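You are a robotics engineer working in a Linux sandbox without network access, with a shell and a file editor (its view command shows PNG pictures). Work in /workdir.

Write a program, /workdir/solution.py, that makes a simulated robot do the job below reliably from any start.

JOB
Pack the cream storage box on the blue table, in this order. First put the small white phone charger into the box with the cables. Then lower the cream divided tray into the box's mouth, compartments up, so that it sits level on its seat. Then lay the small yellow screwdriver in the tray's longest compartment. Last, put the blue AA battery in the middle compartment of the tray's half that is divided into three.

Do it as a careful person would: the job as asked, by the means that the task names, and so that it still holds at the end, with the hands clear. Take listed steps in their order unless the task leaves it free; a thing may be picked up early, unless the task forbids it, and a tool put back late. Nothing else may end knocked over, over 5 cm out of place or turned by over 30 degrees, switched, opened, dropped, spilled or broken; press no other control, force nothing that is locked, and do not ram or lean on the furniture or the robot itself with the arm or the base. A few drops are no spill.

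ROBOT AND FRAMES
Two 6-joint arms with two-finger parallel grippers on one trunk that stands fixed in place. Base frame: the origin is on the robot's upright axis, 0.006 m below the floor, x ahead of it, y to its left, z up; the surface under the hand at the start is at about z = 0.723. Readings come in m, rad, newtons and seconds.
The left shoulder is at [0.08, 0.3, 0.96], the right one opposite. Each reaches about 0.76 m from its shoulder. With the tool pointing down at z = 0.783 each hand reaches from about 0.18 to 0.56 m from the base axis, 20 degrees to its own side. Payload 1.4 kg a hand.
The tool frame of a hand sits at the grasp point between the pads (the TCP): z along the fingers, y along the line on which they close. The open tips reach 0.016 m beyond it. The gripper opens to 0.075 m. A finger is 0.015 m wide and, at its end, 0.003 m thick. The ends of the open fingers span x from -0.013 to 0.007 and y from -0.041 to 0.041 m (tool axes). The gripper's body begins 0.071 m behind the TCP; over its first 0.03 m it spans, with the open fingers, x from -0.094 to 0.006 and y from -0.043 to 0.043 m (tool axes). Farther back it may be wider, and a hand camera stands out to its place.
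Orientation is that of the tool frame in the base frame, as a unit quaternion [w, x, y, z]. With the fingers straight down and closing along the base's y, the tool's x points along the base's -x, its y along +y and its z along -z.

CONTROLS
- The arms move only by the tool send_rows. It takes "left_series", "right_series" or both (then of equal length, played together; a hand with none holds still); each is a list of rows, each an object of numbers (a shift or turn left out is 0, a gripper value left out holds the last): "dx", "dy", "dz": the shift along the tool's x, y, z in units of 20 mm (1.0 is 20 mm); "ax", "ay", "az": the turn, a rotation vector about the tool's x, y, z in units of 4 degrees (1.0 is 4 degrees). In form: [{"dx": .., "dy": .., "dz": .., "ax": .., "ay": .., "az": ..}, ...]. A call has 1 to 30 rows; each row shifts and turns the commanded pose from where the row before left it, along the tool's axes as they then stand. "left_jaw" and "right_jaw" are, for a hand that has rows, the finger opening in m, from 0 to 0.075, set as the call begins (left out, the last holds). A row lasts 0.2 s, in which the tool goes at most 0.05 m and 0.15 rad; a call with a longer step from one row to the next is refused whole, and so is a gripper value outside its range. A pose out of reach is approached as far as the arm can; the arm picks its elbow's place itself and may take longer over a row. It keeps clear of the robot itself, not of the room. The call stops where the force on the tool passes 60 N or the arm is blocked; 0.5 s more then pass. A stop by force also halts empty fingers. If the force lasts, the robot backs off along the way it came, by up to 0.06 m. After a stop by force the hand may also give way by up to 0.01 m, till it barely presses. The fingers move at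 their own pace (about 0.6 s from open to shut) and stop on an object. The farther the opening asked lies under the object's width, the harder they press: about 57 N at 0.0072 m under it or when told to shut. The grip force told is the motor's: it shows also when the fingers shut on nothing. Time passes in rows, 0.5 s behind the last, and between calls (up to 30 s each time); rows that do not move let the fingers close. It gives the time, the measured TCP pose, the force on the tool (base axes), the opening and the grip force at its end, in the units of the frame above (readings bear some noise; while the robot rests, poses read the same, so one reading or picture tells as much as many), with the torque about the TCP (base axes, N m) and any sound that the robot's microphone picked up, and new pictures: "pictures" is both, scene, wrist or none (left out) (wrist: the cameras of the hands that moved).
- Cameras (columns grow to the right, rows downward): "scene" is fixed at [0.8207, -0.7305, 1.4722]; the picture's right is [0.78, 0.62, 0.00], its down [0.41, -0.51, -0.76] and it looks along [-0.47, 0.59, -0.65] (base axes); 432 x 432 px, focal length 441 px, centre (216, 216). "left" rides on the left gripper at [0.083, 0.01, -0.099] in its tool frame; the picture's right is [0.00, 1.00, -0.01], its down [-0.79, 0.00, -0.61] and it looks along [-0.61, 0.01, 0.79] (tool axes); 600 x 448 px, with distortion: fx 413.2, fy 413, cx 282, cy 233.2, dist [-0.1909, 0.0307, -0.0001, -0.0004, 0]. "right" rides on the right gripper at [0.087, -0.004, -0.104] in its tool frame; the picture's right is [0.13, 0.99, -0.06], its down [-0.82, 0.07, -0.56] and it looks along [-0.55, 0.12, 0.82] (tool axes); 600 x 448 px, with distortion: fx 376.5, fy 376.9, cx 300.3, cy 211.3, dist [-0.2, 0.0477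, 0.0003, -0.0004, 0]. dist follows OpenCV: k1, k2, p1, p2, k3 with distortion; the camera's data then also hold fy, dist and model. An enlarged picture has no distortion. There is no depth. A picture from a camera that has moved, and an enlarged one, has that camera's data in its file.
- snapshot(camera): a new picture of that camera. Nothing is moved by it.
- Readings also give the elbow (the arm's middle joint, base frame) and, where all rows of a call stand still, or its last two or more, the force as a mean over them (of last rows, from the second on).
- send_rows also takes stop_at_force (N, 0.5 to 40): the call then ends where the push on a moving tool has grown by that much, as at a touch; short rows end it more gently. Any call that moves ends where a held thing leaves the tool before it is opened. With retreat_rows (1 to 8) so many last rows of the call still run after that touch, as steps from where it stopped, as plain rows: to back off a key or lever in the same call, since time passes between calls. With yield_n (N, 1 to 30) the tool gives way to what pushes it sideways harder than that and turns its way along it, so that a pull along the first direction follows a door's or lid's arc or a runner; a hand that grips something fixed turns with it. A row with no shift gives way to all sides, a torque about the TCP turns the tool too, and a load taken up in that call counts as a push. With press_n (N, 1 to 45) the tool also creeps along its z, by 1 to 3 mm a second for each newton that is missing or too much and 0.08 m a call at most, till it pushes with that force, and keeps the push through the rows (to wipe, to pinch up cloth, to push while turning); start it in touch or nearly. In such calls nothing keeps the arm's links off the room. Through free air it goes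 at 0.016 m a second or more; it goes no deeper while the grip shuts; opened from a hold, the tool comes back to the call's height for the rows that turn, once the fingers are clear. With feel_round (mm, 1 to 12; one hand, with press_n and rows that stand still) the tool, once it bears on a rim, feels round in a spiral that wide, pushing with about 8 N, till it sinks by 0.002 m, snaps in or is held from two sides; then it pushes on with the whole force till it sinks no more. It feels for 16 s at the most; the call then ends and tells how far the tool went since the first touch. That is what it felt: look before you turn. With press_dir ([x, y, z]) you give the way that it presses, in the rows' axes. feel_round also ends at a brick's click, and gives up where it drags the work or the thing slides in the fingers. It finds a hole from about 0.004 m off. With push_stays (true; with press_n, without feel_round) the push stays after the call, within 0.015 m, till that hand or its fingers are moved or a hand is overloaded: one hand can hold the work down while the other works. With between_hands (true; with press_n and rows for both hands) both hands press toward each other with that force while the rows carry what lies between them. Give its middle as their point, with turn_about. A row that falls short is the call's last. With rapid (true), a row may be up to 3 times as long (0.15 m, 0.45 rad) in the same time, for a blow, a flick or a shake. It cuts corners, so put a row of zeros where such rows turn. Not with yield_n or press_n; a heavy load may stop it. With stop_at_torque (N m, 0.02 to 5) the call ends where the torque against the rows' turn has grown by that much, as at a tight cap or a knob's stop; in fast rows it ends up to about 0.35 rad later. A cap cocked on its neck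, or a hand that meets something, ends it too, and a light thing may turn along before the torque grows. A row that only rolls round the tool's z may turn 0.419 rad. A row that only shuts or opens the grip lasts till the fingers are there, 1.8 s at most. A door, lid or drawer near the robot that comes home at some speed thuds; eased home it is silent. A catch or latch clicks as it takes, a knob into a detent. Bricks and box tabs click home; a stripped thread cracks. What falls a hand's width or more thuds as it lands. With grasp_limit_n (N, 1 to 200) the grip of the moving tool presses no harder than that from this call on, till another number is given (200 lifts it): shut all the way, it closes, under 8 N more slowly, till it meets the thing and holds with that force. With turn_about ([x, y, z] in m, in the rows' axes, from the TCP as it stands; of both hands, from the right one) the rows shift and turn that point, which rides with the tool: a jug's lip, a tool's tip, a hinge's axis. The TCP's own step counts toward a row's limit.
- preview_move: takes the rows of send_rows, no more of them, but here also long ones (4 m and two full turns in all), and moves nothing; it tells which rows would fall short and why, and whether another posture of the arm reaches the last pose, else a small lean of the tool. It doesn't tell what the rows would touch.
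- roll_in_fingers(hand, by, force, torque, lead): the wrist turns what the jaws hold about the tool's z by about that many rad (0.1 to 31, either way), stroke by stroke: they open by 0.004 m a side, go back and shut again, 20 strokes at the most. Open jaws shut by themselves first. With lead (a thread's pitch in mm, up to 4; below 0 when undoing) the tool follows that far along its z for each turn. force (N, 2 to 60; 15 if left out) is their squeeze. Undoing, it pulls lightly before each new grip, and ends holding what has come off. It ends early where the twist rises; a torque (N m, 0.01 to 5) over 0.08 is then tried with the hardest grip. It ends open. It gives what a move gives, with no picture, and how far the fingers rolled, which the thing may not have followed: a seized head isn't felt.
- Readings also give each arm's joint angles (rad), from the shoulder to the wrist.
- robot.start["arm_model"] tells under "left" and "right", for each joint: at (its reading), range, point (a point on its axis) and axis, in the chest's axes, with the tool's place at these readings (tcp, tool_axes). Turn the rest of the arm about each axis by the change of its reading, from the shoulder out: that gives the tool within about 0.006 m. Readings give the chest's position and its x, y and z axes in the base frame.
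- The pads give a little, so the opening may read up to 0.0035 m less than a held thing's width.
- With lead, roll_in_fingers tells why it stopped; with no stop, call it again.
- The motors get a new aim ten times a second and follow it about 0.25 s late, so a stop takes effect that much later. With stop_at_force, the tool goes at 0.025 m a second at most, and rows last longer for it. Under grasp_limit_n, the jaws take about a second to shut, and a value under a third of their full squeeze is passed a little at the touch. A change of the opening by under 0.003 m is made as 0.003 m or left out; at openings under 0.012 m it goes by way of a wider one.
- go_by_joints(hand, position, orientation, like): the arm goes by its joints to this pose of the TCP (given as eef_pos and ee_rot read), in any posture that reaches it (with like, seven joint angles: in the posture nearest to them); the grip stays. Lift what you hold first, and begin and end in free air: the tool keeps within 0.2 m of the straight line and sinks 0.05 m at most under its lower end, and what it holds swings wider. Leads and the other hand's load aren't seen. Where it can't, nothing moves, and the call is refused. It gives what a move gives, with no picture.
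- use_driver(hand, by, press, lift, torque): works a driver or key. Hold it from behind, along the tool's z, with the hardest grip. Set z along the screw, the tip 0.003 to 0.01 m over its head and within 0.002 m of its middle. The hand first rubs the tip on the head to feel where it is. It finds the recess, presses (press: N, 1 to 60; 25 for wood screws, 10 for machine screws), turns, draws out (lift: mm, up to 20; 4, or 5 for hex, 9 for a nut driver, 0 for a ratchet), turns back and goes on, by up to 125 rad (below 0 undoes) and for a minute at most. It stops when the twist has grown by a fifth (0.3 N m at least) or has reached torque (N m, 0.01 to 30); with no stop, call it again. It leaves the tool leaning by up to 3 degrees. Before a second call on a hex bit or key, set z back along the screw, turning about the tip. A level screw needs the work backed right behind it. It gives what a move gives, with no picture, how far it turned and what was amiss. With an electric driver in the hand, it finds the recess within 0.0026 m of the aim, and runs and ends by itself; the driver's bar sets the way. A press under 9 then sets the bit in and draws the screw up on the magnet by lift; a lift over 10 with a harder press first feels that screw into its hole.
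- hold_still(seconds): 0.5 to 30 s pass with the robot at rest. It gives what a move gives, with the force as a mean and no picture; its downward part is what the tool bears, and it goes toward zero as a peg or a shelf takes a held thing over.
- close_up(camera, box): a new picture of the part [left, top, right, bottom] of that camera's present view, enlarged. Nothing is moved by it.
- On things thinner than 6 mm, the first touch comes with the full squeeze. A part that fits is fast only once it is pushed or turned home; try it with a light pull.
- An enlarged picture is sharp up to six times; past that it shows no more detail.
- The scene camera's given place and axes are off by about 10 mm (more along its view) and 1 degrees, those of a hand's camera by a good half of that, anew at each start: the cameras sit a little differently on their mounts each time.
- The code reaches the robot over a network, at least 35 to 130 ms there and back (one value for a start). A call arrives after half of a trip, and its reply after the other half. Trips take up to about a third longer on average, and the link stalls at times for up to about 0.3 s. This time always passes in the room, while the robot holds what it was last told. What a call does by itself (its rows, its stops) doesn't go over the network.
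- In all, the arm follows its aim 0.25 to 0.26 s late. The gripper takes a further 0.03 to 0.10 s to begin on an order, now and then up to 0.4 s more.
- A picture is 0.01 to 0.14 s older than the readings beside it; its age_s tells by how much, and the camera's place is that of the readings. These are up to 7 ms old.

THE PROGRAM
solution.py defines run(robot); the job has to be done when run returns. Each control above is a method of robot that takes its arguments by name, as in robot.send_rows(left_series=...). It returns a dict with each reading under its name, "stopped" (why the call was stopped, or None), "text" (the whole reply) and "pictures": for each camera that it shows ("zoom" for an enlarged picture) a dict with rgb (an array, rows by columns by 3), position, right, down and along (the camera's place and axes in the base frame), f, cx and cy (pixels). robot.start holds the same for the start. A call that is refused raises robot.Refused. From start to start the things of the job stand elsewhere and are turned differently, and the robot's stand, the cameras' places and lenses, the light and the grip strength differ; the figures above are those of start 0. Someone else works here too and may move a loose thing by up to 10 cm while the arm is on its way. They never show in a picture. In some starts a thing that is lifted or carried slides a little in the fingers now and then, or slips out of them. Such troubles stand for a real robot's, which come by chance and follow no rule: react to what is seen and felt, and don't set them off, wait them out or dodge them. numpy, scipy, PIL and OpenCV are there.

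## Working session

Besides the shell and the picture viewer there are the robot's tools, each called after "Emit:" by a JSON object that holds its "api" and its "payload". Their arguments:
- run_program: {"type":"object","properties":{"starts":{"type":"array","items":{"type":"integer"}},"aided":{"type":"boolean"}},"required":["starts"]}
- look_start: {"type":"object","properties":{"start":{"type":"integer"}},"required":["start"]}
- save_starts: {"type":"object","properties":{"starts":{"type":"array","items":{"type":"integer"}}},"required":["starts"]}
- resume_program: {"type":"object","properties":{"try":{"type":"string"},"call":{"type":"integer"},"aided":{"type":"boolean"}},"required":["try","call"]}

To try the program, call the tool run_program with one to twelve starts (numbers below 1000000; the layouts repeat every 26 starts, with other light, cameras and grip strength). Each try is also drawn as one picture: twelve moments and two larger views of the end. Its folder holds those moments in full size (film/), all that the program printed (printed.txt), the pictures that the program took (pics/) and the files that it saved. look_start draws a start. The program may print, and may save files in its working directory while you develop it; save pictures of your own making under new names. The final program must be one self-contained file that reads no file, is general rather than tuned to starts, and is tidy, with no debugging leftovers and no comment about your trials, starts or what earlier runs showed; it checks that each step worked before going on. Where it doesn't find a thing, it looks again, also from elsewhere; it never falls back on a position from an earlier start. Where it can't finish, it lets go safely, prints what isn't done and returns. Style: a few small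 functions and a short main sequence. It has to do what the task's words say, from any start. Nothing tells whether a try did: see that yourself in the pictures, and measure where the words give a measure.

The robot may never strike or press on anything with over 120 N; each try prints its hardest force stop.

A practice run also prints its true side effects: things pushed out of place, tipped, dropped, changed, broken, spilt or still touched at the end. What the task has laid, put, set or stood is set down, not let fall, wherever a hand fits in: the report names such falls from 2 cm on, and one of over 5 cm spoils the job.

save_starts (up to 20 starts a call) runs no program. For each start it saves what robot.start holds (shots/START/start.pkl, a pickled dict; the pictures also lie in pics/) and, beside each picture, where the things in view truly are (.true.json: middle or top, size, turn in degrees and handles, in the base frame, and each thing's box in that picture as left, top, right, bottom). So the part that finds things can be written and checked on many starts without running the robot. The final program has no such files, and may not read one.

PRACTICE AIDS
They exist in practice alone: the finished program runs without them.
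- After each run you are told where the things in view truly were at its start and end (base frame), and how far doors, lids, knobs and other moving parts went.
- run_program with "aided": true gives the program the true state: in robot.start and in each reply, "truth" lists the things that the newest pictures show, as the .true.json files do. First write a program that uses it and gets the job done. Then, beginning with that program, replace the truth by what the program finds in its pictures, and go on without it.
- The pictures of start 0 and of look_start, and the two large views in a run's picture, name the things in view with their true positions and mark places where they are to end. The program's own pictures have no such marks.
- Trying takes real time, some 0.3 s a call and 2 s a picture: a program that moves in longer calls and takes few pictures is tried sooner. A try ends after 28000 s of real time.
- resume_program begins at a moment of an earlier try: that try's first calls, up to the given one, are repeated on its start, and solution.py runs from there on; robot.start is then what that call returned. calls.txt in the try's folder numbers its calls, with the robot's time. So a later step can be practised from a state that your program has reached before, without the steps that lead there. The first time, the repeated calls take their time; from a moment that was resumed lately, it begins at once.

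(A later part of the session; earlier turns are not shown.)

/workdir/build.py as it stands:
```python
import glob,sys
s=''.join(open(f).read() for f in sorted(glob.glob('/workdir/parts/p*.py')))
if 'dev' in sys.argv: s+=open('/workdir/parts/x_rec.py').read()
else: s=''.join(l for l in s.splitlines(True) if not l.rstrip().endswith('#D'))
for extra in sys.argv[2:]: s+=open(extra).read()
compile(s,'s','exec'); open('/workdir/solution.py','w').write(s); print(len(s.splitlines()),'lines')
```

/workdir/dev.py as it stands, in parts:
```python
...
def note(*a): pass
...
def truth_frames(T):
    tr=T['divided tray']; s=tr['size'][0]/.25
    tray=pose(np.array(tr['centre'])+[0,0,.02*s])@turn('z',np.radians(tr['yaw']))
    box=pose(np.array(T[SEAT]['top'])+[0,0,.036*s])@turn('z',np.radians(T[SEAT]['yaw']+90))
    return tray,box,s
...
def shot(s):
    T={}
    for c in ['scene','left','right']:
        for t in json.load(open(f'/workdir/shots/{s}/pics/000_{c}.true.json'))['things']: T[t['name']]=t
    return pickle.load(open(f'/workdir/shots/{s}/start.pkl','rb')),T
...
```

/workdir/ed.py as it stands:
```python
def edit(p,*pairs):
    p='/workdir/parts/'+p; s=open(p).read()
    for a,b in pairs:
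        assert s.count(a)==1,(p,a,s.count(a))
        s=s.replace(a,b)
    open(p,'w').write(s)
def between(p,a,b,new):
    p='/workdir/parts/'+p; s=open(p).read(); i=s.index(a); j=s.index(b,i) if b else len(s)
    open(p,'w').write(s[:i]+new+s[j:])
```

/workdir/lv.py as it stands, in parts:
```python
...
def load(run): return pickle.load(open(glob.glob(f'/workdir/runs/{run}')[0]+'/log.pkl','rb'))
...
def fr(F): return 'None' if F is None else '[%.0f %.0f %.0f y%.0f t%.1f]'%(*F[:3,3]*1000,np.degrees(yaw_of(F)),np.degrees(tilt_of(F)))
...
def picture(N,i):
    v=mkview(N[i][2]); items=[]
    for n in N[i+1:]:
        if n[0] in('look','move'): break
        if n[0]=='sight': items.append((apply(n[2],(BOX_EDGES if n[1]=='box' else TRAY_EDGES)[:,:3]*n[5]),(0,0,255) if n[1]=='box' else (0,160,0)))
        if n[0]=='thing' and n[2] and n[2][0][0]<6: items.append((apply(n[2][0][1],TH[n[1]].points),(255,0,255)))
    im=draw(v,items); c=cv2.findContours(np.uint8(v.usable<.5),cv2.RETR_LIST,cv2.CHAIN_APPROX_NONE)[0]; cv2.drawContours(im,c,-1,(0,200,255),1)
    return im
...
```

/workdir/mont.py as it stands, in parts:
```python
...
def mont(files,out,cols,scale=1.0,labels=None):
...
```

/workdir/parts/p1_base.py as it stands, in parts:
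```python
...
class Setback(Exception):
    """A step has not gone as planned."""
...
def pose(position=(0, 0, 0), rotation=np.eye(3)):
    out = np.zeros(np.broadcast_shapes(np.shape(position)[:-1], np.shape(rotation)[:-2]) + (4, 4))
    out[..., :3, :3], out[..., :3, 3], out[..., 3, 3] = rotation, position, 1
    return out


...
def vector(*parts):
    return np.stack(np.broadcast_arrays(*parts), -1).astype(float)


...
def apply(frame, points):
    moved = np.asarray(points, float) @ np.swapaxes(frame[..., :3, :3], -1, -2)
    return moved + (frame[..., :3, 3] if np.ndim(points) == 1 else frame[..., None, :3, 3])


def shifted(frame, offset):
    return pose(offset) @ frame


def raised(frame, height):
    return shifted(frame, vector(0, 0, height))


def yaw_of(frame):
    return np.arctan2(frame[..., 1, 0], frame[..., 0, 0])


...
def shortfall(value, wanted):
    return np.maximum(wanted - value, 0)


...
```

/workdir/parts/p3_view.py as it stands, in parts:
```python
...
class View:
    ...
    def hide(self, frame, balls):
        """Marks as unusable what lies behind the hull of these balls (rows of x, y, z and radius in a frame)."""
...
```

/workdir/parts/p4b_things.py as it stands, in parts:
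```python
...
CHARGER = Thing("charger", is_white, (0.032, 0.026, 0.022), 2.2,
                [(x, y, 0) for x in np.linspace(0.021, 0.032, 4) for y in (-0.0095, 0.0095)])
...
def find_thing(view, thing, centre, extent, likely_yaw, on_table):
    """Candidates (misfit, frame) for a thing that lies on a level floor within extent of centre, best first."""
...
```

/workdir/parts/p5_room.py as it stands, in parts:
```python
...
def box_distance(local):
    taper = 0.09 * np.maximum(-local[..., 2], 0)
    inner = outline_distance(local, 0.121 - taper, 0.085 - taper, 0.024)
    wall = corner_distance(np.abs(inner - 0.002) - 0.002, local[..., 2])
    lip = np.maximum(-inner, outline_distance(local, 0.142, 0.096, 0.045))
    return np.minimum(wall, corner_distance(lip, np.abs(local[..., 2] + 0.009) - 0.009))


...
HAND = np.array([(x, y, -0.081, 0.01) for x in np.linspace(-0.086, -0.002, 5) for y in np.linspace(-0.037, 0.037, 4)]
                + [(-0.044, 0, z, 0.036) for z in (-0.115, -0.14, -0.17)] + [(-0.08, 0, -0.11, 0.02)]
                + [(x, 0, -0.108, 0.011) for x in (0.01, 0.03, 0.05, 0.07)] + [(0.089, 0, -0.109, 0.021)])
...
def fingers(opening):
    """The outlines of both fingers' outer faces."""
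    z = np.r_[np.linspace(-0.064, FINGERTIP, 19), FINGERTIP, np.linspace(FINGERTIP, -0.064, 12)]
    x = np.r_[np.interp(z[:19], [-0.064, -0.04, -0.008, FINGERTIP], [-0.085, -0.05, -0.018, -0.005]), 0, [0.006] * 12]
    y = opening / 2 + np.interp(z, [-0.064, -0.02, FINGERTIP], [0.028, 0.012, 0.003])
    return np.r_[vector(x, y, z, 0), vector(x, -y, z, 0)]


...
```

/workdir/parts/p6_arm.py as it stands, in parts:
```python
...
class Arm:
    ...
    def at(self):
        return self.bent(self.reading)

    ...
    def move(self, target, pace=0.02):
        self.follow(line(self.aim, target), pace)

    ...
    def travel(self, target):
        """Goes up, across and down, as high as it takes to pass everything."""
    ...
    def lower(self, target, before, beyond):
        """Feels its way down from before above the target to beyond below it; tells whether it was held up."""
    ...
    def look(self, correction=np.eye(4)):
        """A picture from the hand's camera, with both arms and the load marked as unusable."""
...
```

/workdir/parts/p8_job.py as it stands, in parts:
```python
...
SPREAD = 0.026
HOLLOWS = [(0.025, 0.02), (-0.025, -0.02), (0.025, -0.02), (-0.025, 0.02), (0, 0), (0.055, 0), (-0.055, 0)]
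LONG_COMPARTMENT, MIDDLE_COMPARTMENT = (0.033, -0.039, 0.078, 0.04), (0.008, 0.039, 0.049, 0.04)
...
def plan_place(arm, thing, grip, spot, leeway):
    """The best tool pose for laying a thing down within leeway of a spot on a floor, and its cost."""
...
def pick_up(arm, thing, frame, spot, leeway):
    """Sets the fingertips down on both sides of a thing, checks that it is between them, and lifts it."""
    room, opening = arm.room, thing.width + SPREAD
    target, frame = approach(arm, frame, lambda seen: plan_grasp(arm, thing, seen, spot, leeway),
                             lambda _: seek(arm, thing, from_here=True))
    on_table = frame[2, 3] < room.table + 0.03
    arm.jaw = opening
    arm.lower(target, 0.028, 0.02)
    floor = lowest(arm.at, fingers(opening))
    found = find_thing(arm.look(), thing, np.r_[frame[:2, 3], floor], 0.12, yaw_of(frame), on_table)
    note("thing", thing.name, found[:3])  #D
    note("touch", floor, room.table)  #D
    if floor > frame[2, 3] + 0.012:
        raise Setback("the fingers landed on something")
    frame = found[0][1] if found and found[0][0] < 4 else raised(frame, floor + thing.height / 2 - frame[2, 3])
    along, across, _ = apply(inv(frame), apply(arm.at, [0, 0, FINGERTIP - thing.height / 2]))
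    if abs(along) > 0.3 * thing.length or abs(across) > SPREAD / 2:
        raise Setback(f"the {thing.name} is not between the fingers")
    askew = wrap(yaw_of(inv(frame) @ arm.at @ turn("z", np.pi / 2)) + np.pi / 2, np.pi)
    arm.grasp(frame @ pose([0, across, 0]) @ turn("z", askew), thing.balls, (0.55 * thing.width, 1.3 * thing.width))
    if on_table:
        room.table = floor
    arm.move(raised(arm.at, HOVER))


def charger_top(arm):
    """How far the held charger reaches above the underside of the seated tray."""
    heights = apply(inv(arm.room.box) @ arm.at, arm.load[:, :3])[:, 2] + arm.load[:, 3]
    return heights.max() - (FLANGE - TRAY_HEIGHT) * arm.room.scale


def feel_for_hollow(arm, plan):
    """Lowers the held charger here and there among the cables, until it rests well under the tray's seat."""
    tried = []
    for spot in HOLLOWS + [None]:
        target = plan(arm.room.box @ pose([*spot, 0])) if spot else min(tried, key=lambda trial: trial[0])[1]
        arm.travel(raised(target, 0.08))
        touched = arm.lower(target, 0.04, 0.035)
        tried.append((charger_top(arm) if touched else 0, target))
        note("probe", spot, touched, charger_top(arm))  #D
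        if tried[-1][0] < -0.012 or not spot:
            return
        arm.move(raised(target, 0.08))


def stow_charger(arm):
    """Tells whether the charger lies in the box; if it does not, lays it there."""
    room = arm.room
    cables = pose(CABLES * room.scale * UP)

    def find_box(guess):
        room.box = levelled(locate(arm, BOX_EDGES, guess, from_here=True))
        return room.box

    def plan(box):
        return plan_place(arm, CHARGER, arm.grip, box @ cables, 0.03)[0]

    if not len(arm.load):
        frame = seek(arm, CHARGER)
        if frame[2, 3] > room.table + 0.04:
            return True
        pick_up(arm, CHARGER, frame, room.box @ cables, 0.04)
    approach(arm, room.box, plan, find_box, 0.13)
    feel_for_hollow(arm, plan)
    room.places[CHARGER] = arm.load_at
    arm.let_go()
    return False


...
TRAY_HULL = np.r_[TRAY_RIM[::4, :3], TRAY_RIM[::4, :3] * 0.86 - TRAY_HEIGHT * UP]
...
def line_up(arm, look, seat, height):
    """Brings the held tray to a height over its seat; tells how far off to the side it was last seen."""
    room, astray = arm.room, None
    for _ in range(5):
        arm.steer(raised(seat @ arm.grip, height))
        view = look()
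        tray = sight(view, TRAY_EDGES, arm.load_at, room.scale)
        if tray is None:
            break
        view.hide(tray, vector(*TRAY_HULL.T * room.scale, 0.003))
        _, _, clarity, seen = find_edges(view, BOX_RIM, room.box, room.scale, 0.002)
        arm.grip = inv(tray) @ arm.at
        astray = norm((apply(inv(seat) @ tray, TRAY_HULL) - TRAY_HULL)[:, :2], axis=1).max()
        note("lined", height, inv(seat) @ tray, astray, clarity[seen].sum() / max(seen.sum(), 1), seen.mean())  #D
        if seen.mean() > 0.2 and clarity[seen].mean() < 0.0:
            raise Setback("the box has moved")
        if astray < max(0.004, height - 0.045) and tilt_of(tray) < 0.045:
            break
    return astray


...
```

```bash
cd /workdir && sed -i -E "s/\(2, 2, [0-9.]+\)\[strict\]/(2, 2, 0.68)[strict]/; s/\(0.055, 0.09, [0-9.]+\)/(0.055, 0.09, 0.1)/" parts/p4b_things.py && python - <<'EOF'
from ed import *
between('p8_job.py','    found = find_thing(arm.look()','    along, across, _','''    note("touch", floor, room.table)  #D
    if floor > frame[2, 3] + 0.012:
        raise Setback("the fingers landed on something")
    found = find_thing(arm.look(), thing, np.r_[frame[:2, 3], floor], 0.08, yaw_of(frame), on_table)
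    note("thing", thing.name, found[:3])  #D
    place = (found[0][1] if found and found[0][0] < 4 else frame)[:2, 3]
    frame = pose(np.r_[place, floor + thing.height / 2], frame[:3, :3])
''')
between('p8_job.py','def feel_for_hollow','def stow_charger','''def feel_for_hollow(arm, cables):
    """Lowers the held charger here and there among the cables, until it rests well under the tray's seat."""
    def rests_at(target):
        arm.move(raised(arm.at, shortfall(arm.at[2, 3], target[2, 3] + 0.08)))
        arm.travel(raised(target, 0.08))
        touched = arm.lower(target, 0.04, 0.035)
        note("probe", target, touched, charger_top(arm))  #D
        return charger_top(arm) if touched else 0

    plans = [plan_place(arm, CHARGER, arm.grip, cables @ pose([x, y, 0]), 0.03) for x, y in HOLLOWS]
    targets, tops = [target for target, cost in plans if cost < min(cost for _, cost in plans) + 8], []
    for target in targets:
        tops.append(rests_at(target))
        if tops[-1] < -0.012:
            return
    rests_at(targets[np.argmin(tops)])


''')
edit('p8_job.py',("feel_for_hollow(arm, plan)\n","feel_for_hollow(arm, room.box @ cables)\n"),
(", (0, 0), (0.055, 0), (-0.055, 0)]",", (0, 0)]"),
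('''        view.hide(tray, vector(*TRAY_HULL.T * room.scale, 0.003))
''','''        view.hide(tray, vector(*TRAY_HULL.T * room.scale, 0.003))
'''))
EOF
export OMP_NUM_THREADS=1; python t12.py b; python build.py dev; python lv.py 009_start7 pics 77 168 191 196 201 211 2>&1; python lv.py 009_start7 185:232 | cut -c1-150
```

```text
62 true: pct [1.5 2.  3.1 4.3] 08_2:351:99.0 08_2:363:99.0 09_5:101:99.0 08_2:371:4.4 09_5:253:3.2 09_2:263:3.2 09_7:316:3.2 09_3:215:2.6 08_1:238:2.5 s26:2.5 s38:2.3 09_5:284:2.2 s11:2.1 08_7:118:2.0
yaw errs 09_5:253:-176 09_2:263:165
157 false s0:3.3 08_2:359:3.8 s4:4.1 08_2:281:4.5 s29:4.8 s1:5.0 09_2:244:5.2 s22:5.3 09_3:35:5.5 s27:5.5
1159 lines

191 LOOK l [554 421 807 h19 t45]  tray [581 362 823 y112 t1.7] q0.61 seen0.52 s1.045
196 LOOK r [506 -91 1176 h104 t46]
198 LOOK r [506 -91 1176 h104 t46]  box [643 54 945 y-93 t0.5] q1.00 seen0.94 s1.045
203 LOOK r [506 -91 1176 h104 t46]  tray [633 47 1050 y-96 t2.5] q0.91 seen0.70 s1.045
205 lined 0.1 [7 -10 92 y-3 t2.5] 0.01918 0.6014 0.4035
208 LOOK r [506 -91 1176 h104 t46]  tray [640 48 999 y-93 t1.5] q0.90 seen0.69 s1.045
210 lined 0.06 [6 -2 41 y-0 t1.5] 0.007411 0.2562 0.3158
213 LOOK r [506 -91 1176 h104 t46]  tray [643 51 1008 y-93 t0.6] q0.93 seen0.69 s1.045
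215 lined 0.045 [2 0 50 y-0 t0.6] 0.002736 0.326 0.3275
218 LOOK r [506 -91 1176 h104 t46]  tray [642 53 982 y-93 t0.2] q0.92 seen0.70 s1.045
220 lined 0.022 [0 -1 24 y-0 t0.2] 0.001493 0.5768 0.2982
```

Emit:
{"api": "run_program", "payload": {"starts": [6,8,9,10,11,12], "aided": true}}

```text
start 6: the program ran to its end; ended at 297 s after 171 calls; force stops 0; side effects: none; picture: runs/010_start6/film.png
truly, at the start (base frame, m): phone charger middle [0.411, -0.27, 0.729], turned -172.0 degrees; divided tray middle [0.431, 0.231, 0.737], turned 93.0 degrees; tray seat in the storage box's mouth top [0.452, -0.086, 0.838], turned -6.0 degrees; small screwdriver middle [0.438, -0.423, 0.724], turned 24.0 degrees; long tray compartment top [0.468, 0.265, 0.721], turned 93.0 degrees; aa battery middle [0.338, -0.317, 0.725], turned -57.0 degrees; middle tray compartment top [0.392, 0.236, 0.721], turned 93.0 degrees; black audio cable middle [0.411, -0.169, 0.789]; coiled cable USB plug middle [0.378, -0.167, 0.789], turned -171.0 degrees; grey cable USB plug middle [0.433, -0.166, 0.793], turned -94.0 degrees; grey cable middle [0.403, -0.166, 0.781]; first audio cable jack middle [0.422, -0.125, 0.796], turned -67.0 degrees; laptop power adapter middle [0.476, -0.14, 0.796], turned -97.0 degrees; thin black cable middle [0.42, -0.112, 0.786]; monitor power adapter middle [0.406, -0.119, 0.767], turned 85.0 degrees; router power adapter middle [0.466, -0.127, 0.767], turned 85.0 degrees
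truly, at the end (base frame, m): divided tray middle [0.453, -0.085, 0.858], turned 84.0 degrees; tray seat in the storage box's mouth top [0.452, -0.086, 0.838], turned -6.0 degrees; small screwdriver middle [0.508, -0.061, 0.847], turned 83.0 degrees; long tray compartment top [0.495, -0.057, 0.841], turned 84.0 degrees; aa battery middle [0.407, -0.081, 0.848], turned 106.0 degrees; middle tray compartment top [0.416, -0.073, 0.841], turned 84.0 degrees
truly, parts that move: left lid latch turns from 0 (shut) to 100 (open) degrees: 0.2 at the start, 0.2 to 0.2 on the way, 0.2 at the end; blower switch slides from 0 (shut) to 9 (open) mm: -0 at the start, -0 to -0 on the way, -0 at the end; lid carry handle turns from 0 (shut) to 180 (open) degrees: -0 at the start, -0 to -0 on the way, -0 at the end; right lid latch turns from 0 (shut) to 100 (open) degrees: 86.6 at the start, 86.6 to 86.6 on the way, 86.6 at the end
The box is packed.
cpu 31 looks 33

start 8: the program ran to its end; ended at 324 s after 186 calls; force stops 0; side effects: none; picture: runs/010_start8/film.png
truly, at the start (base frame, m): phone charger middle [0.354, -0.364, 0.801], turned 154.0 degrees; divided tray middle [0.445, 0.323, 0.81], turned -123.0 degrees; tray seat in the storage box's mouth top [0.472, -0.028, 0.921], turned 2.0 degrees; small screwdriver middle [0.449, -0.387, 0.795], turned -50.0 degrees; long tray compartment top [0.39, 0.317, 0.792], turned -123.0 degrees; aa battery middle [0.545, -0.221, 0.797], turned -5.0 degrees; middle tray compartment top [0.476, 0.293, 0.792], turned -123.0 degrees; coiled cable USB plug middle [0.404, -0.128, 0.867], turned -164.0 degrees; black audio cable middle [0.44, -0.125, 0.866]; grey cable middle [0.431, -0.123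, 0.858]; thin cable USB plug middle [0.441, -0.112, 0.864], turned -150.0 degrees; grey cable USB plug middle [0.463, -0.118, 0.871], turned -85.0 degrees; first audio cable jack middle [0.446, -0.075, 0.874], turned -59.0 degrees; monitor power adapter middle [0.428, -0.071, 0.843], turned 93.0 degrees; laptop power adapter middle [0.506, -0.084, 0.875], turned -89.0 degrees; thin black cable middle [0.441, -0.062, 0.864]
truly, at the end (base frame, m): divided tray middle [0.471, -0.031, 0.942], turned 92.0 degrees; tray seat in the storage box's mouth top [0.472, -0.028, 0.921], turned 2.0 degrees; small screwdriver middle [0.526, 0.01, 0.93], turned -80.0 degrees; long tray compartment top [0.512, 0.005, 0.924], turned 92.0 degrees; aa battery middle [0.421, -0.016, 0.931], turned -31.0 degrees; middle tray compartment top [0.428, -0.023, 0.924], turned 92.0 degrees
truly, parts that move: blower switch slides from 0 (shut) to 10 (open) mm: -0 at the start, -0 to -0 on the way, -0 at the end; left lid latch turns from 0 (shut) to 100 (open) degrees: 0 at the start, 0 to 0 on the way, 0 at the end; lid carry handle turns from 0 (shut) to 180 (open) degrees: -0 at the start, -0 to -0 on the way, -0 at the end; right lid latch turns from 0 (shut) to 100 (open) degrees: 86.5 at the start, 86.5 to 86.5 on the way, 86.5 at the end
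The box is packed.
cpu 38 looks 43

start 9: the program ran to its end; ended at 298 s after 177 calls; force stops 0; side effects: none; picture: runs/010_start9/film.png
truly, at the start (base frame, m): phone charger middle [0.32, -0.35, 0.725], turned 119.0 degrees; divided tray middle [0.416, 0.218, 0.733], turned -138.0 degrees; tray seat in the storage box's mouth top [0.444, -0.097, 0.831], turned -7.0 degrees; small screwdriver middle [0.445, -0.306, 0.72], turned -133.0 degrees; long tray compartment top [0.367, 0.225, 0.717], turned -138.0 degrees; aa battery middle [0.289, -0.263, 0.721], turned -133.0 degrees; middle tray compartment top [0.435, 0.184, 0.717], turned -138.0 degrees; black audio cable middle [0.403, -0.179, 0.783]; grey cable middle [0.396, -0.175, 0.776]; first audio cable jack middle [0.415, -0.135, 0.79], turned -68.0 degrees; laptop power adapter middle [0.467, -0.151, 0.79], turned -98.0 degrees; thin cable jack middle [0.442, -0.146, 0.781], turned 179.0 degrees; thin black cable middle [0.413, -0.123, 0.781]; monitor power adapter middle [0.399, -0.129, 0.762], turned 84.0 degrees; router power adapter middle [0.458, -0.138, 0.762], turned 84.0 degrees; coiled black cable middle [0.419, -0.108, 0.792]
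truly, at the end (base frame, m): divided tray middle [0.445, -0.098, 0.85], turned 83.0 degrees; tray seat in the storage box's mouth top [0.444, -0.097, 0.831], turned -7.0 degrees; small screwdriver middle [0.494, -0.07, 0.839], turned -92.0 degrees; long tray compartment top [0.487, -0.071, 0.834], turned 83.0 degrees; aa battery middle [0.405, -0.092, 0.841], turned -166.0 degrees; middle tray compartment top [0.409, -0.086, 0.834], turned 83.0 degrees
truly, parts that move: left lid latch turns from 0 (shut) to 100 (open) degrees: 0.1 at the start, 0.1 to 0.1 on the way, 0.1 at the end; blower switch slides from 0 (shut) to 8 (open) mm: -0 at the start, -0 to -0 on the way, -0 at the end; lid carry handle turns from 0 (shut) to 180 (open) degrees: -0 at the start, -0 to -0 on the way, -0 at the end
The box is packed.
cpu 33 looks 36

start 10: the program ran to its end; ended at 310 s after 185 calls; force stops 0; side effects: none; picture: runs/010_start10/film.png
truly, at the start (base frame, m): phone charger middle [0.386, -0.326, 0.786], turned -18.0 degrees; divided tray middle [0.479, 0.352, 0.795], turned 93.0 degrees; tray seat in the storage box's mouth top [0.453, -0.003, 0.902], turned 160.0 degrees; small screwdriver middle [0.48, -0.452, 0.781], turned 74.0 degrees; long tray compartment top [0.518, 0.388, 0.778], turned 93.0 degrees; aa battery middle [0.37, -0.222, 0.783], turned 132.0 degrees; middle tray compartment top [0.437, 0.358, 0.778], turned 93.0 degrees; blower cord middle [0.409, -0.078, 0.854]; hot air blower middle [0.425, -0.078, 0.841], turned 165.0 degrees; laptop power adapter middle [0.441, 0.059, 0.857], turned 70.0 degrees; blower plug middle [0.398, -0.018, 0.844], turned -54.0 degrees; storage box middle [0.453, -0.003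, 0.857], turned 160.0 degrees; wide paint brush middle [0.688, -0.322, 0.783], turned -91.0 degrees; coiled black cable middle [0.482, 0.002, 0.859]; storage box lid middle [0.734, 0.272, 0.801], turned -92.0 degrees; left lid latch middle [0.738, 0.423, 0.787], turned to 0.2 degrees (shut 0.0, open 100.0)
truly, at the end (base frame, m): divided tray middle [0.452, 0.0, 0.923], turned 70.0 degrees; tray seat in the storage box's mouth top [0.453, -0.003, 0.902], turned 160.0 degrees; small screwdriver middle [0.508, 0.026, 0.911], turned 101.0 degrees; aa battery middle [0.414, 0.026, 0.913], turned 128.0 degrees
truly, parts that move: left lid latch turns from 0 (shut) to 100 (open) degrees: 0.2 at the start, 0.2 to 0.2 on the way, 0.2 at the end; lid carry handle turns from 0 (shut) to 180 (open) degrees: -0 at the start, -0 to -0 on the way, -0 at the end; blower switch slides from 0 (shut) to 9 (open) mm: -0 at the start, -0 to -0 on the way, -0 at the end; blower fan turns from 0 (shut) to 360 (open) degrees: 0 at the start, 0 to 0 on the way, 0 at the end; right lid latch turns from 0 (shut) to 100 (open) degrees: 87 at the start, 87 to 87 on the way, 87 at the end
The box is packed.
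cpu 36 looks 40

start 11: the program ran to its end; ended at 288 s after 161 calls; force stops 0; side effects: none; picture: runs/010_start11/film.png
truly, at the start (base frame, m): phone charger middle [0.61, -0.284, 0.732], turned 144.0 degrees; divided tray middle [0.509, 0.288, 0.741], turned -174.0 degrees; tray seat in the storage box's mouth top [0.543, -0.069, 0.84], turned 8.0 degrees; small screwdriver middle [0.634, -0.385, 0.727], turned 168.0 degrees; long tray compartment top [0.473, 0.323, 0.724], turned -174.0 degrees; aa battery middle [0.545, -0.343, 0.728], turned 134.0 degrees; middle tray compartment top [0.505, 0.249, 0.724], turned -174.0 degrees; coiled cable USB plug middle [0.491, -0.165, 0.792], turned -158.0 degrees; grey cable middle [0.515, -0.158, 0.784]; black audio cable middle [0.523, -0.16, 0.791]; grey cable USB plug middle [0.544, -0.151, 0.796], turned -80.0 degrees; first audio cable jack middle [0.523, -0.114, 0.799], turned -54.0 degrees; coiled cable jack middle [0.486, -0.09, 0.801], turned 25.0 degrees; monitor power adapter middle [0.506, -0.112, 0.77], turned 99.0 degrees; thin black cable middle [0.518, -0.102, 0.789]; coiled black cable middle [0.52, -0.086, 0.8]
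truly, at the end (base frame, m): divided tray middle [0.544, -0.068, 0.859], turned -83.0 degrees; tray seat in the storage box's mouth top [0.543, -0.069, 0.84], turned 7.0 degrees; small screwdriver middle [0.513, -0.105, 0.849], turned -77.0 degrees; long tray compartment top [0.51, -0.104, 0.843], turned -83.0 degrees; aa battery middle [0.574, -0.07, 0.85], turned -162.0 degrees; middle tray compartment top [0.583, -0.071, 0.843], turned -83.0 degrees
truly, parts that move: blower switch slides from 0 (shut) to 9 (open) mm: -0 at the start, -0 to -0 on the way, -0 at the end; left lid latch turns from 0 (shut) to 100 (open) degrees: 0.1 at the start, 0.1 to 0.1 on the way, 0.1 at the end; lid carry handle turns from 0 (shut) to 180 (open) degrees: -0 at the start, -0 to -0 on the way, -0 at the end; right lid latch turns from 0 (shut) to 100 (open) degrees: 91.2 at the start, 91.2 to 91.2 on the way, 91.2 at the end
The box is packed.
cpu 29 looks 32

start 12: the program ran to its end; ended at 194 s after 89 calls; force stops 0; side effects: none; picture: runs/010_start12/film.png
truly, at the start (base frame, m): phone charger middle [0.515, -0.277, 0.798], turned 61.0 degrees; divided tray middle [0.588, 0.272, 0.808], turned -16.0 degrees; tray seat in the storage box's mouth top [0.567, -0.071, 0.916], turned -3.0 degrees; small screwdriver middle [0.718, -0.341, 0.793], turned 63.0 degrees; long tray compartment top [0.609, 0.222, 0.79], turned -16.0 degrees; aa battery middle [0.615, -0.265, 0.795], turned -120.0 degrees; middle tray compartment top [0.608, 0.31, 0.79], turned -16.0 degrees; hot air blower middle [0.57, 0.012, 0.851], turned -4.0 degrees; blower cord middle [0.589, 0.017, 0.855]; coiled cable jack middle [0.501, -0.082, 0.873], turned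 15.0 degrees; storage box middle [0.567, -0.071, 0.87], turned -3.0 degrees; coiled black cable middle [0.54, -0.084, 0.872]; thin black cable middle [0.534, -0.101, 0.86]; monitor power adapter middle [0.52, -0.109, 0.84], turned 89.0 degrees; grey cable middle [0.519, -0.159, 0.855]; black audio cable middle [0.528, -0.163, 0.862]
truly, at the end (base frame, m): phone charger middle [0.515, -0.277, 0.798], turned 61.0 degrees; divided tray middle [0.588, 0.272, 0.808], turned -16.0 degrees; tray seat in the storage box's mouth top [0.567, -0.07, 0.916], turned -3.0 degrees; small screwdriver middle [0.718, -0.341, 0.793], turned 63.0 degrees; long tray compartment top [0.609, 0.222, 0.79], turned -16.0 degrees; aa battery middle [0.615, -0.265, 0.795], turned -120.0 degrees; middle tray compartment top [0.608, 0.31, 0.79], turned -16.0 degrees; black audio cable middle [0.528, -0.163, 0.862]; grey cable middle [0.52, -0.159, 0.854]
Setback: the fingers landed on something
Setback: the fingers landed on something
Setback: the fingers landed on something
Setback: the fingers landed on something
Setback: the fingers landed on something
Setback: the fingers landed on something
Setback: the fingers landed on something
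Not done: put the charger into the box; seat the tray; lay the screwdriver in the tray; put the battery in the tray
cpu 26 looks 28
```

```bash
cd /workdir; python sm.py '010_start[689]' '010_start1[01]' | tr -d '\n' | sed 's/010_/\n010_/g; s/   */ /g'; echo; python lv.py 010_start12 0:62 m | cut -c1-150 | grep -v " 1r .* o7"
```

```text
010_start6 s0.962/0.961/true0.972 c1.1 s0.9 b1.2 42Gct17c1 c2.1 z717 c3.8 probe-5 probe-33 c0.3 110Gt[10 0 -14 h180 t30]c2 L85:22/1d(0.6/0.4) L61:5/0d(0.4/0.4) L27:6/2d(0.8/0.2) L48:4/1d(0.4/0.4) L54:2/1d(0.4/0.4) L17:4/1d(0.9/0.1) SEAT-0..2 s0.8 186Gst0c0 s0.8 z717 s0.7 s-0.4 b1.3 234Gbt0c0 b1.5 z717 b2.2 b-0.2 | maxlag 22@145 | charger top-seat -24 tilt 40
010_start8 s1.054/1.059/true1.064 s0.7 b5.4 b0.9 c5.3 c4.9 c1.2 63Gct0c0 c1.2 z789 c2.5 <87box q0.97/0.29> probe-22 c-0.4 123Gt[4 0 -17 h180 t30]c2 128Gt[4 0 -17 h180 t30]c2 L71:23/2d(0.6/0.5) L46:18/2d(0.9/0.2) L57:11/2d(0.6/0.3) L41:9/1d(0.8/0.2) L38:11/2d(0.9/0.2) L38:11/2d(0.9/0.2) L45:12/3d(0.8/0.2) L43:6/2d(0.4/0.4) L13:3/2d(0.7/0.4) <211tray q0.77/1.00> SEAT-2..-1 s0.7 221Gst12c2 s0.6 z791 s0.6 s-1.5 b1.0 270Gbt17c1 b1.7 z787 b2.9 b-0.4 | maxlag 29@152 | charger top-seat -17 tilt 14
010_start9 s0.952/0.947/true0.944 c1.3 s1.0 b1.1 41Gct0c0 c1.8 z713 c2.6 probe-1 probe-27 c0.1 111Gt[3 0 -13 h180 t30]c2 L89:29/10d(0.8/0.4) L86:28/1d(1.0/0.4) L61:13/0d(0.8/0.3) L42:8/0d(0.8/0.3) L40:8/0d(0.7/0.3) L36:9/1d(0.8/0.3) L39:10/1d(0.8/0.3) L47:6/1d(0.7/0.3) L28:2/0d(0.5/0.5) SEAT-1..1 s1.0 201Gst28c2 s1.6 z716 s1.1 s-1.8 b0.9 246Gbt13c1 b1.8 z715 b2.8 b-0.8 | maxlag 22@225 | charger top-seat -19 tilt 65
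010_start10 s1.027/1.030/true1.028 c1.0 b5.3 43Gct0c0 c1.0 b2.8 z775 c1.2 <67box q0.95/0.22> probe3 probe-16 c0.2 113Gt[-41 27 -16 h-90 t20]c3 L98:19/5d(0.6/0.2) L98:19/5d(0.6/0.2) L100:19/6d(0.6/0.2) L100:18/5d(0.6/0.2) L100:18/5d(0.6/0.2) <167tray q0.95/0.35> L50:13/5d(0.5/0.1) L58:2/1d(0.5/0.2) L46:2/1d(0.5/0.1) <182tray q0.95/0.34> L20:3/1d(0.5/0.1) SEAT-0..-0 s1.0 223Gst0c1 s1.4 z775 s1.1 s-1.6 b1.1 274Gbt0c0 b0.9 z774 b1.3 <297tray q0.80/0.66> b-0.8 | maxlag 19@149 | charger top-seat -24 tilt 12
010_start11 s0.959/0.959/true0.960 s0.7 b1.4 c0.8 44Gct27c3 c1.7 z720 c3.9 <68box q0.95/0.34> probe-32 c0.2 101Gt[-39 -24 -13 h90 t40]c5 L88:6/1d(0.8/0.5) L60:5/1d(0.5/0.5) L50:4/0d(0.4/0.4) L25:1/0d(0.5/0.4) SEAT0..2 s0.8 166Gst38c3 s2.4 z721 s1.8 s-1.1 b1.2 217Gbt25c2 b2.4 z720 b3.9 b-0.6 | maxlag 19@90 | charger top-seat -25 tilt 4

0 r 29r [401 -142 1167 h-90 t39] lag [ 2.4 -2.8 -4.5] 0.7 o75.0 t6  
2 LOOK r [401 -142 1167 h-90 t39]  box [562 -66 951 y86 t3.4] q1.00 seen0.69 s1.040
4 level [-2.243 -2.175 -0.   ] [-0.097 -0.119 -0.12 ] [-3.752 -5.026  0.158]
5 r 4r [493 -116 1145 h-98 t38] lag [-2.3 -0.9  1.1] 0.4 o75.0 t10  
7 LOOK r [493 -116 1145 h-98 t38]  box [571 -74 953 y-94 t0.2] q0.99 seen0.61 s1.040
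9 level [-2.14  -2.073  0.   ] [-0.104 -0.227 -0.15 ] [-3.605 -5.071  0.221]
10 r 30r [448 -119 1088 h63 t32] lag [-0.  -0.1  1.4] 0.5 o75.0 t18  
11 r 14r [462 -93 1128 h125 t42] lag [-0.1 -1.5  0.1] 0.8 o75.0 t22  
13 LOOK r [462 -93 1128 h125 t42]  box [572 -73 948 y-93 t2.4] q1.00 seen0.72 s1.040
15 level [-2.878 -1.226 -0.   ] [-0.568  0.724 -0.649] [-3.64  -5.562  0.145]
16 l 19r [418 279 1060 h-95 t30] lag [-0.8 -0.4 -6.5] 1.1 o75.0 t28  
18 LOOK l [418 279 1060 h-95 t30]  tray [606 265 841 y-15 t4.6] q0.96 seen0.88 s1.060
20 level [-0.472  4.299 -0.   ] [0.233 0.05  0.128] [-1.021  4.577  4.774]
21 l 5r [543 238 1051 h-118 t33] lag [-3.1 -2.9  1.5] 0.8 o75.0 t32  
23 LOOK l [543 237 1051 h-118 t33]  tray [585 271 831 y-15 t0.2] q0.99 seen0.91 s1.060
25 level [-0.341  4.456 -0.   ] [ 0.199 -0.132  0.119] [-1.257  4.11   5.012]
26 l 30r [500 288 1020 h45 t21] lag [-1.   0.5  2.1] 1.1 o75.0 t40  
27 l 7r [507 292 1032 h64 t26] lag [-1.4 -1.2  1.3] 0.6 o75.0 t42  
29 LOOK l [507 292 1032 h64 t26]  tray [590 276 825 y-15 t0.7] q0.94 seen0.96 s1.060
31 level [-0.019  4.438 -0.   ] [ 0.201 -0.461  0.196] [-1.122  3.912  5.134]
32 l 11r [270 418 1080 h20 t15] lag [ 0.1 -2.2  0.3] 0.5 o75.0 t47  
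33 survey [572 -73 948 y-93 t0.0] [589 276 828 y-15 t0.0] 1.042 1.052
34 r 9r [428 -296 982 h85 t28] lag [2.3 0.7 0.3] 0.5 o75.0 t50  
36 LOOK r [428 -296 982 h85 t28]  charger 4.4[512 -282 793 y-108 t0.0]  screwdriver 12.8[514 -276 787 y-122 t0.0]  battery 2.3[610 -281 789 y70 t0.0]
40 r 7r [545 -234 994 h116 t30] lag [-2.9 -1.9  2.2] 0.6 o75.0 t54  
42 LOOK r [545 -234 994 h116 t30]  charger 1.2[519 -277 793 y-122 t0.0]  screwdriver 10.5[689 -183 787 y-2 t0.0]
45 place charger [-0.027  0.007  0.006 -0.421 -0.019  0.192] 2.572
46 place charger [-0.019  0.004  0.006 -0.247 -0.012  0.356] 2.251
47 grasp charger [519 -280 806 h58 t29] 4.82
48 r 22r [520 -279 865 h58 t29] lag [ 0.2  0.5 -0.9] 0.4 o75.0 t61  
50 LOOK r [520 -279 865 h58 t29]  charger 1.2[520 -264 793 y-122 t0.0]  screwdriver 12.4[522 -252 787 y54 t0.0]
55 LOOK r [519 -269 861 h58 t29]  charger 1.2[520 -263 793 y-120 t0.0]  screwdriver 12.3[522 -251 787 y54 t0.0]
59 r 4r [522 -261 860 h61 t32] lag [ 1.5 -0.  24.6] 2.8 o52.1 t67  
60 r 2r [521 -265 861 h60 t30] lag [ 3.3 -0.2 24.4] 3.5 o52.1 t68  
61 touch 0.8367 0.7817
```

View /workdir/runs/010_start12/film.png

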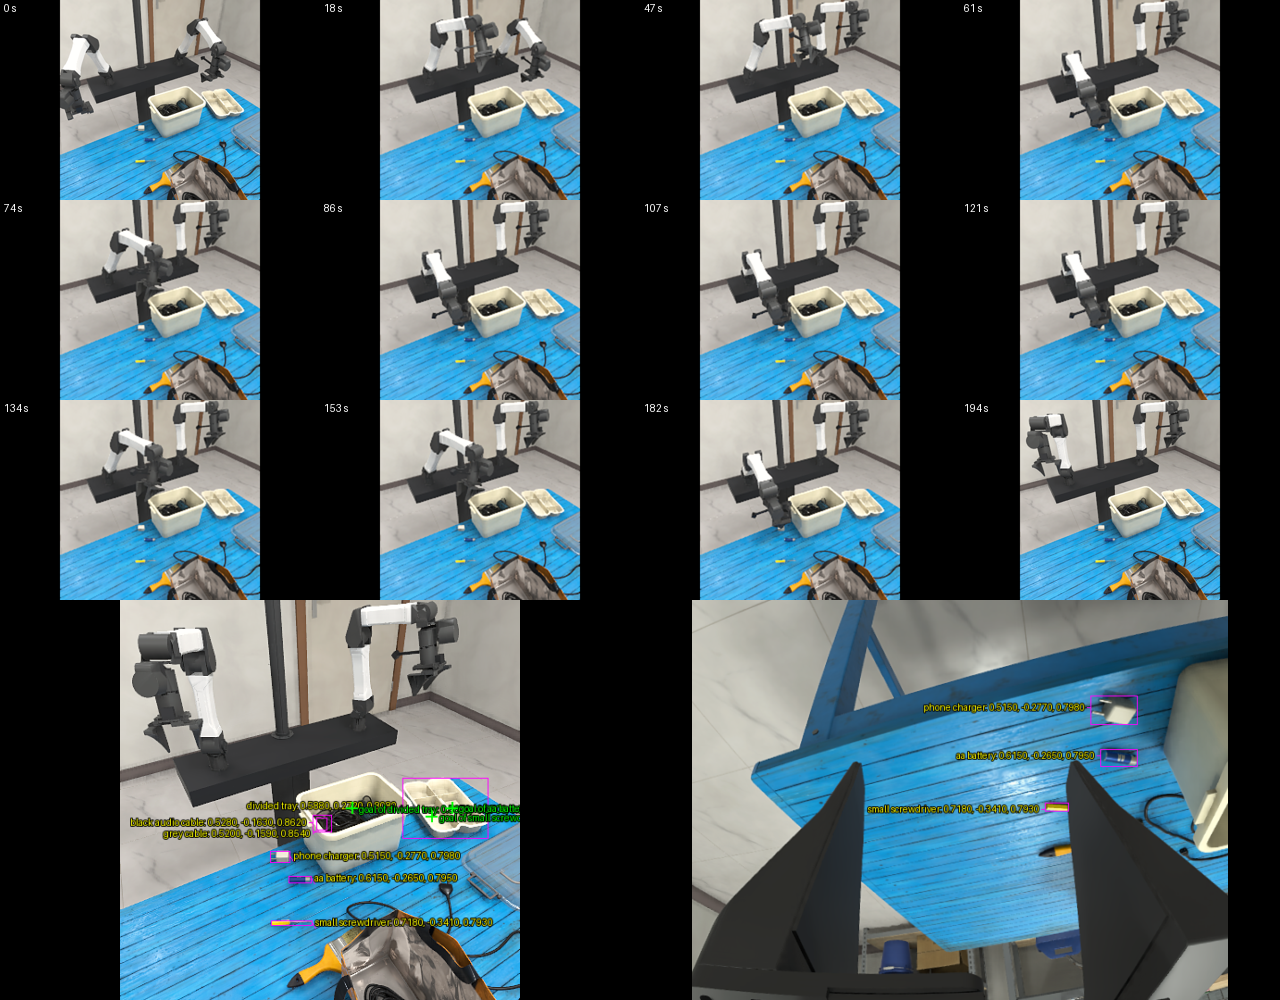

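```bash
cd /workdir && python lv.py 010_start12 48:60 m | cut -c1-110; python - <<'EOF'
from lv import *
N=load('010_start12'); at=N[60][3]
tray,box,s=truth_frames(shot(12)[1]); print(fr(box),s)
for sh in ([0,0,0],[.005,.014,-.005]):
    B=shifted(box,sh); P=np.r_[fingers(.052),HAND]
    loc=apply(inv(B)@at,P[:,:3])/s; d=box_distance(loc)*s-P[:,3]; 
    for i in np.argsort(d)[:3]: print(sh,P[i],loc[i],d[i])
fs=sorted(glob.glob('runs/010_start12/film/*')); print(fs[:14])
im=cv2.imread(fs[5]); print(im.shape)
mont([cv2.resize(im[120:330,60:300],None,fx=2.1,fy=2.1,interpolation=cv2.INTER_CUBIC),picture(N,55),picture(N,13)],'v/a.png',3,.85)
EOF
```

```text
48 r 22r [520 -279 865 h58 t29] lag [ 0.2  0.5 -0.9] 0.4 o75.0 t61  
49 r 1r [520 -279 865 h58 t29] lag [ 0.2  0.5 -0.8] 0.3 o75.0 t62  
50 LOOK r [520 -279 865 h58 t29]  charger 1.2[520 -264 793 y-122 t0.0]  screwdriver 12.4[522 -252 787 y54 t0.0
53 r 1r [519 -269 861 h58 t29] lag [-0.7 -2.6 -5.3] 0.6 o75.0 t63  
54 r 1r [519 -269 861 h58 t29] lag [-0.5 -2.6 -5.5] 0.4 o75.0 t64  
55 LOOK r [519 -269 861 h58 t29]  charger 1.2[520 -263 793 y-120 t0.0]  screwdriver 12.3[522 -251 787 y54 t0.0
58 r 1r [518 -269 864 h59 t29] lag [-1.3 -3.7 -1.9] 0.8 o75.0 t65  
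59 r 4r [522 -261 860 h61 t32] lag [ 1.5 -0.  24.6] 2.8 o52.1 t67  
[567 -71 953 y87 t0.0] 1.04
[0, 0, 0] [-0.072   0.0508 -0.0551  0.    ] [-0.1417  0.0394 -0.0009] -0.00033920907795855995
[0, 0, 0] [-0.0656  0.0492 -0.0507  0.    ] [-0.1449  0.0413 -0.0077] 0.0030255729817478885
[0, 0, 0] [-0.0785  0.0524 -0.0596  0.    ] [-0.1384  0.0374  0.0058] 0.006019302495435836
[0.005, 0.014, -0.005] [-0.072   0.0508 -0.0551  0.    ] [-0.1554  0.0435  0.0039] 0.014473284129634898
[0.005, 0.014, -0.005] [-0.0785  0.0524 -0.0596  0.    ] [-0.1521  0.0415  0.0106] 0.015247460596188827
[0.005, 0.014, -0.005] [-0.0656  0.0492 -0.0507  0.    ] [-0.1586  0.0454 -0.0029] 0.017268066249526662
['runs/010_start12/film/00_0s.png', 'runs/010_start12/film/01_18s.png', 'runs/010_start12/film/02_47s.png', 'runs/010_start12/film/03_61s.png', 'runs/010_start12/film/04_74s.png', 'runs/010_start12/film/05_86s.png', 'runs/010_start12/film/06_107s.png', 'runs/010_start12/film/07_121s.png', 'runs/010_start12/film/08_134s.png', 'runs/010_start12/film/09_153s.png', 'runs/010_start12/film/10_182s.png', 'runs/010_start12/film/11_194s.png']
(400, 640, 3)
```

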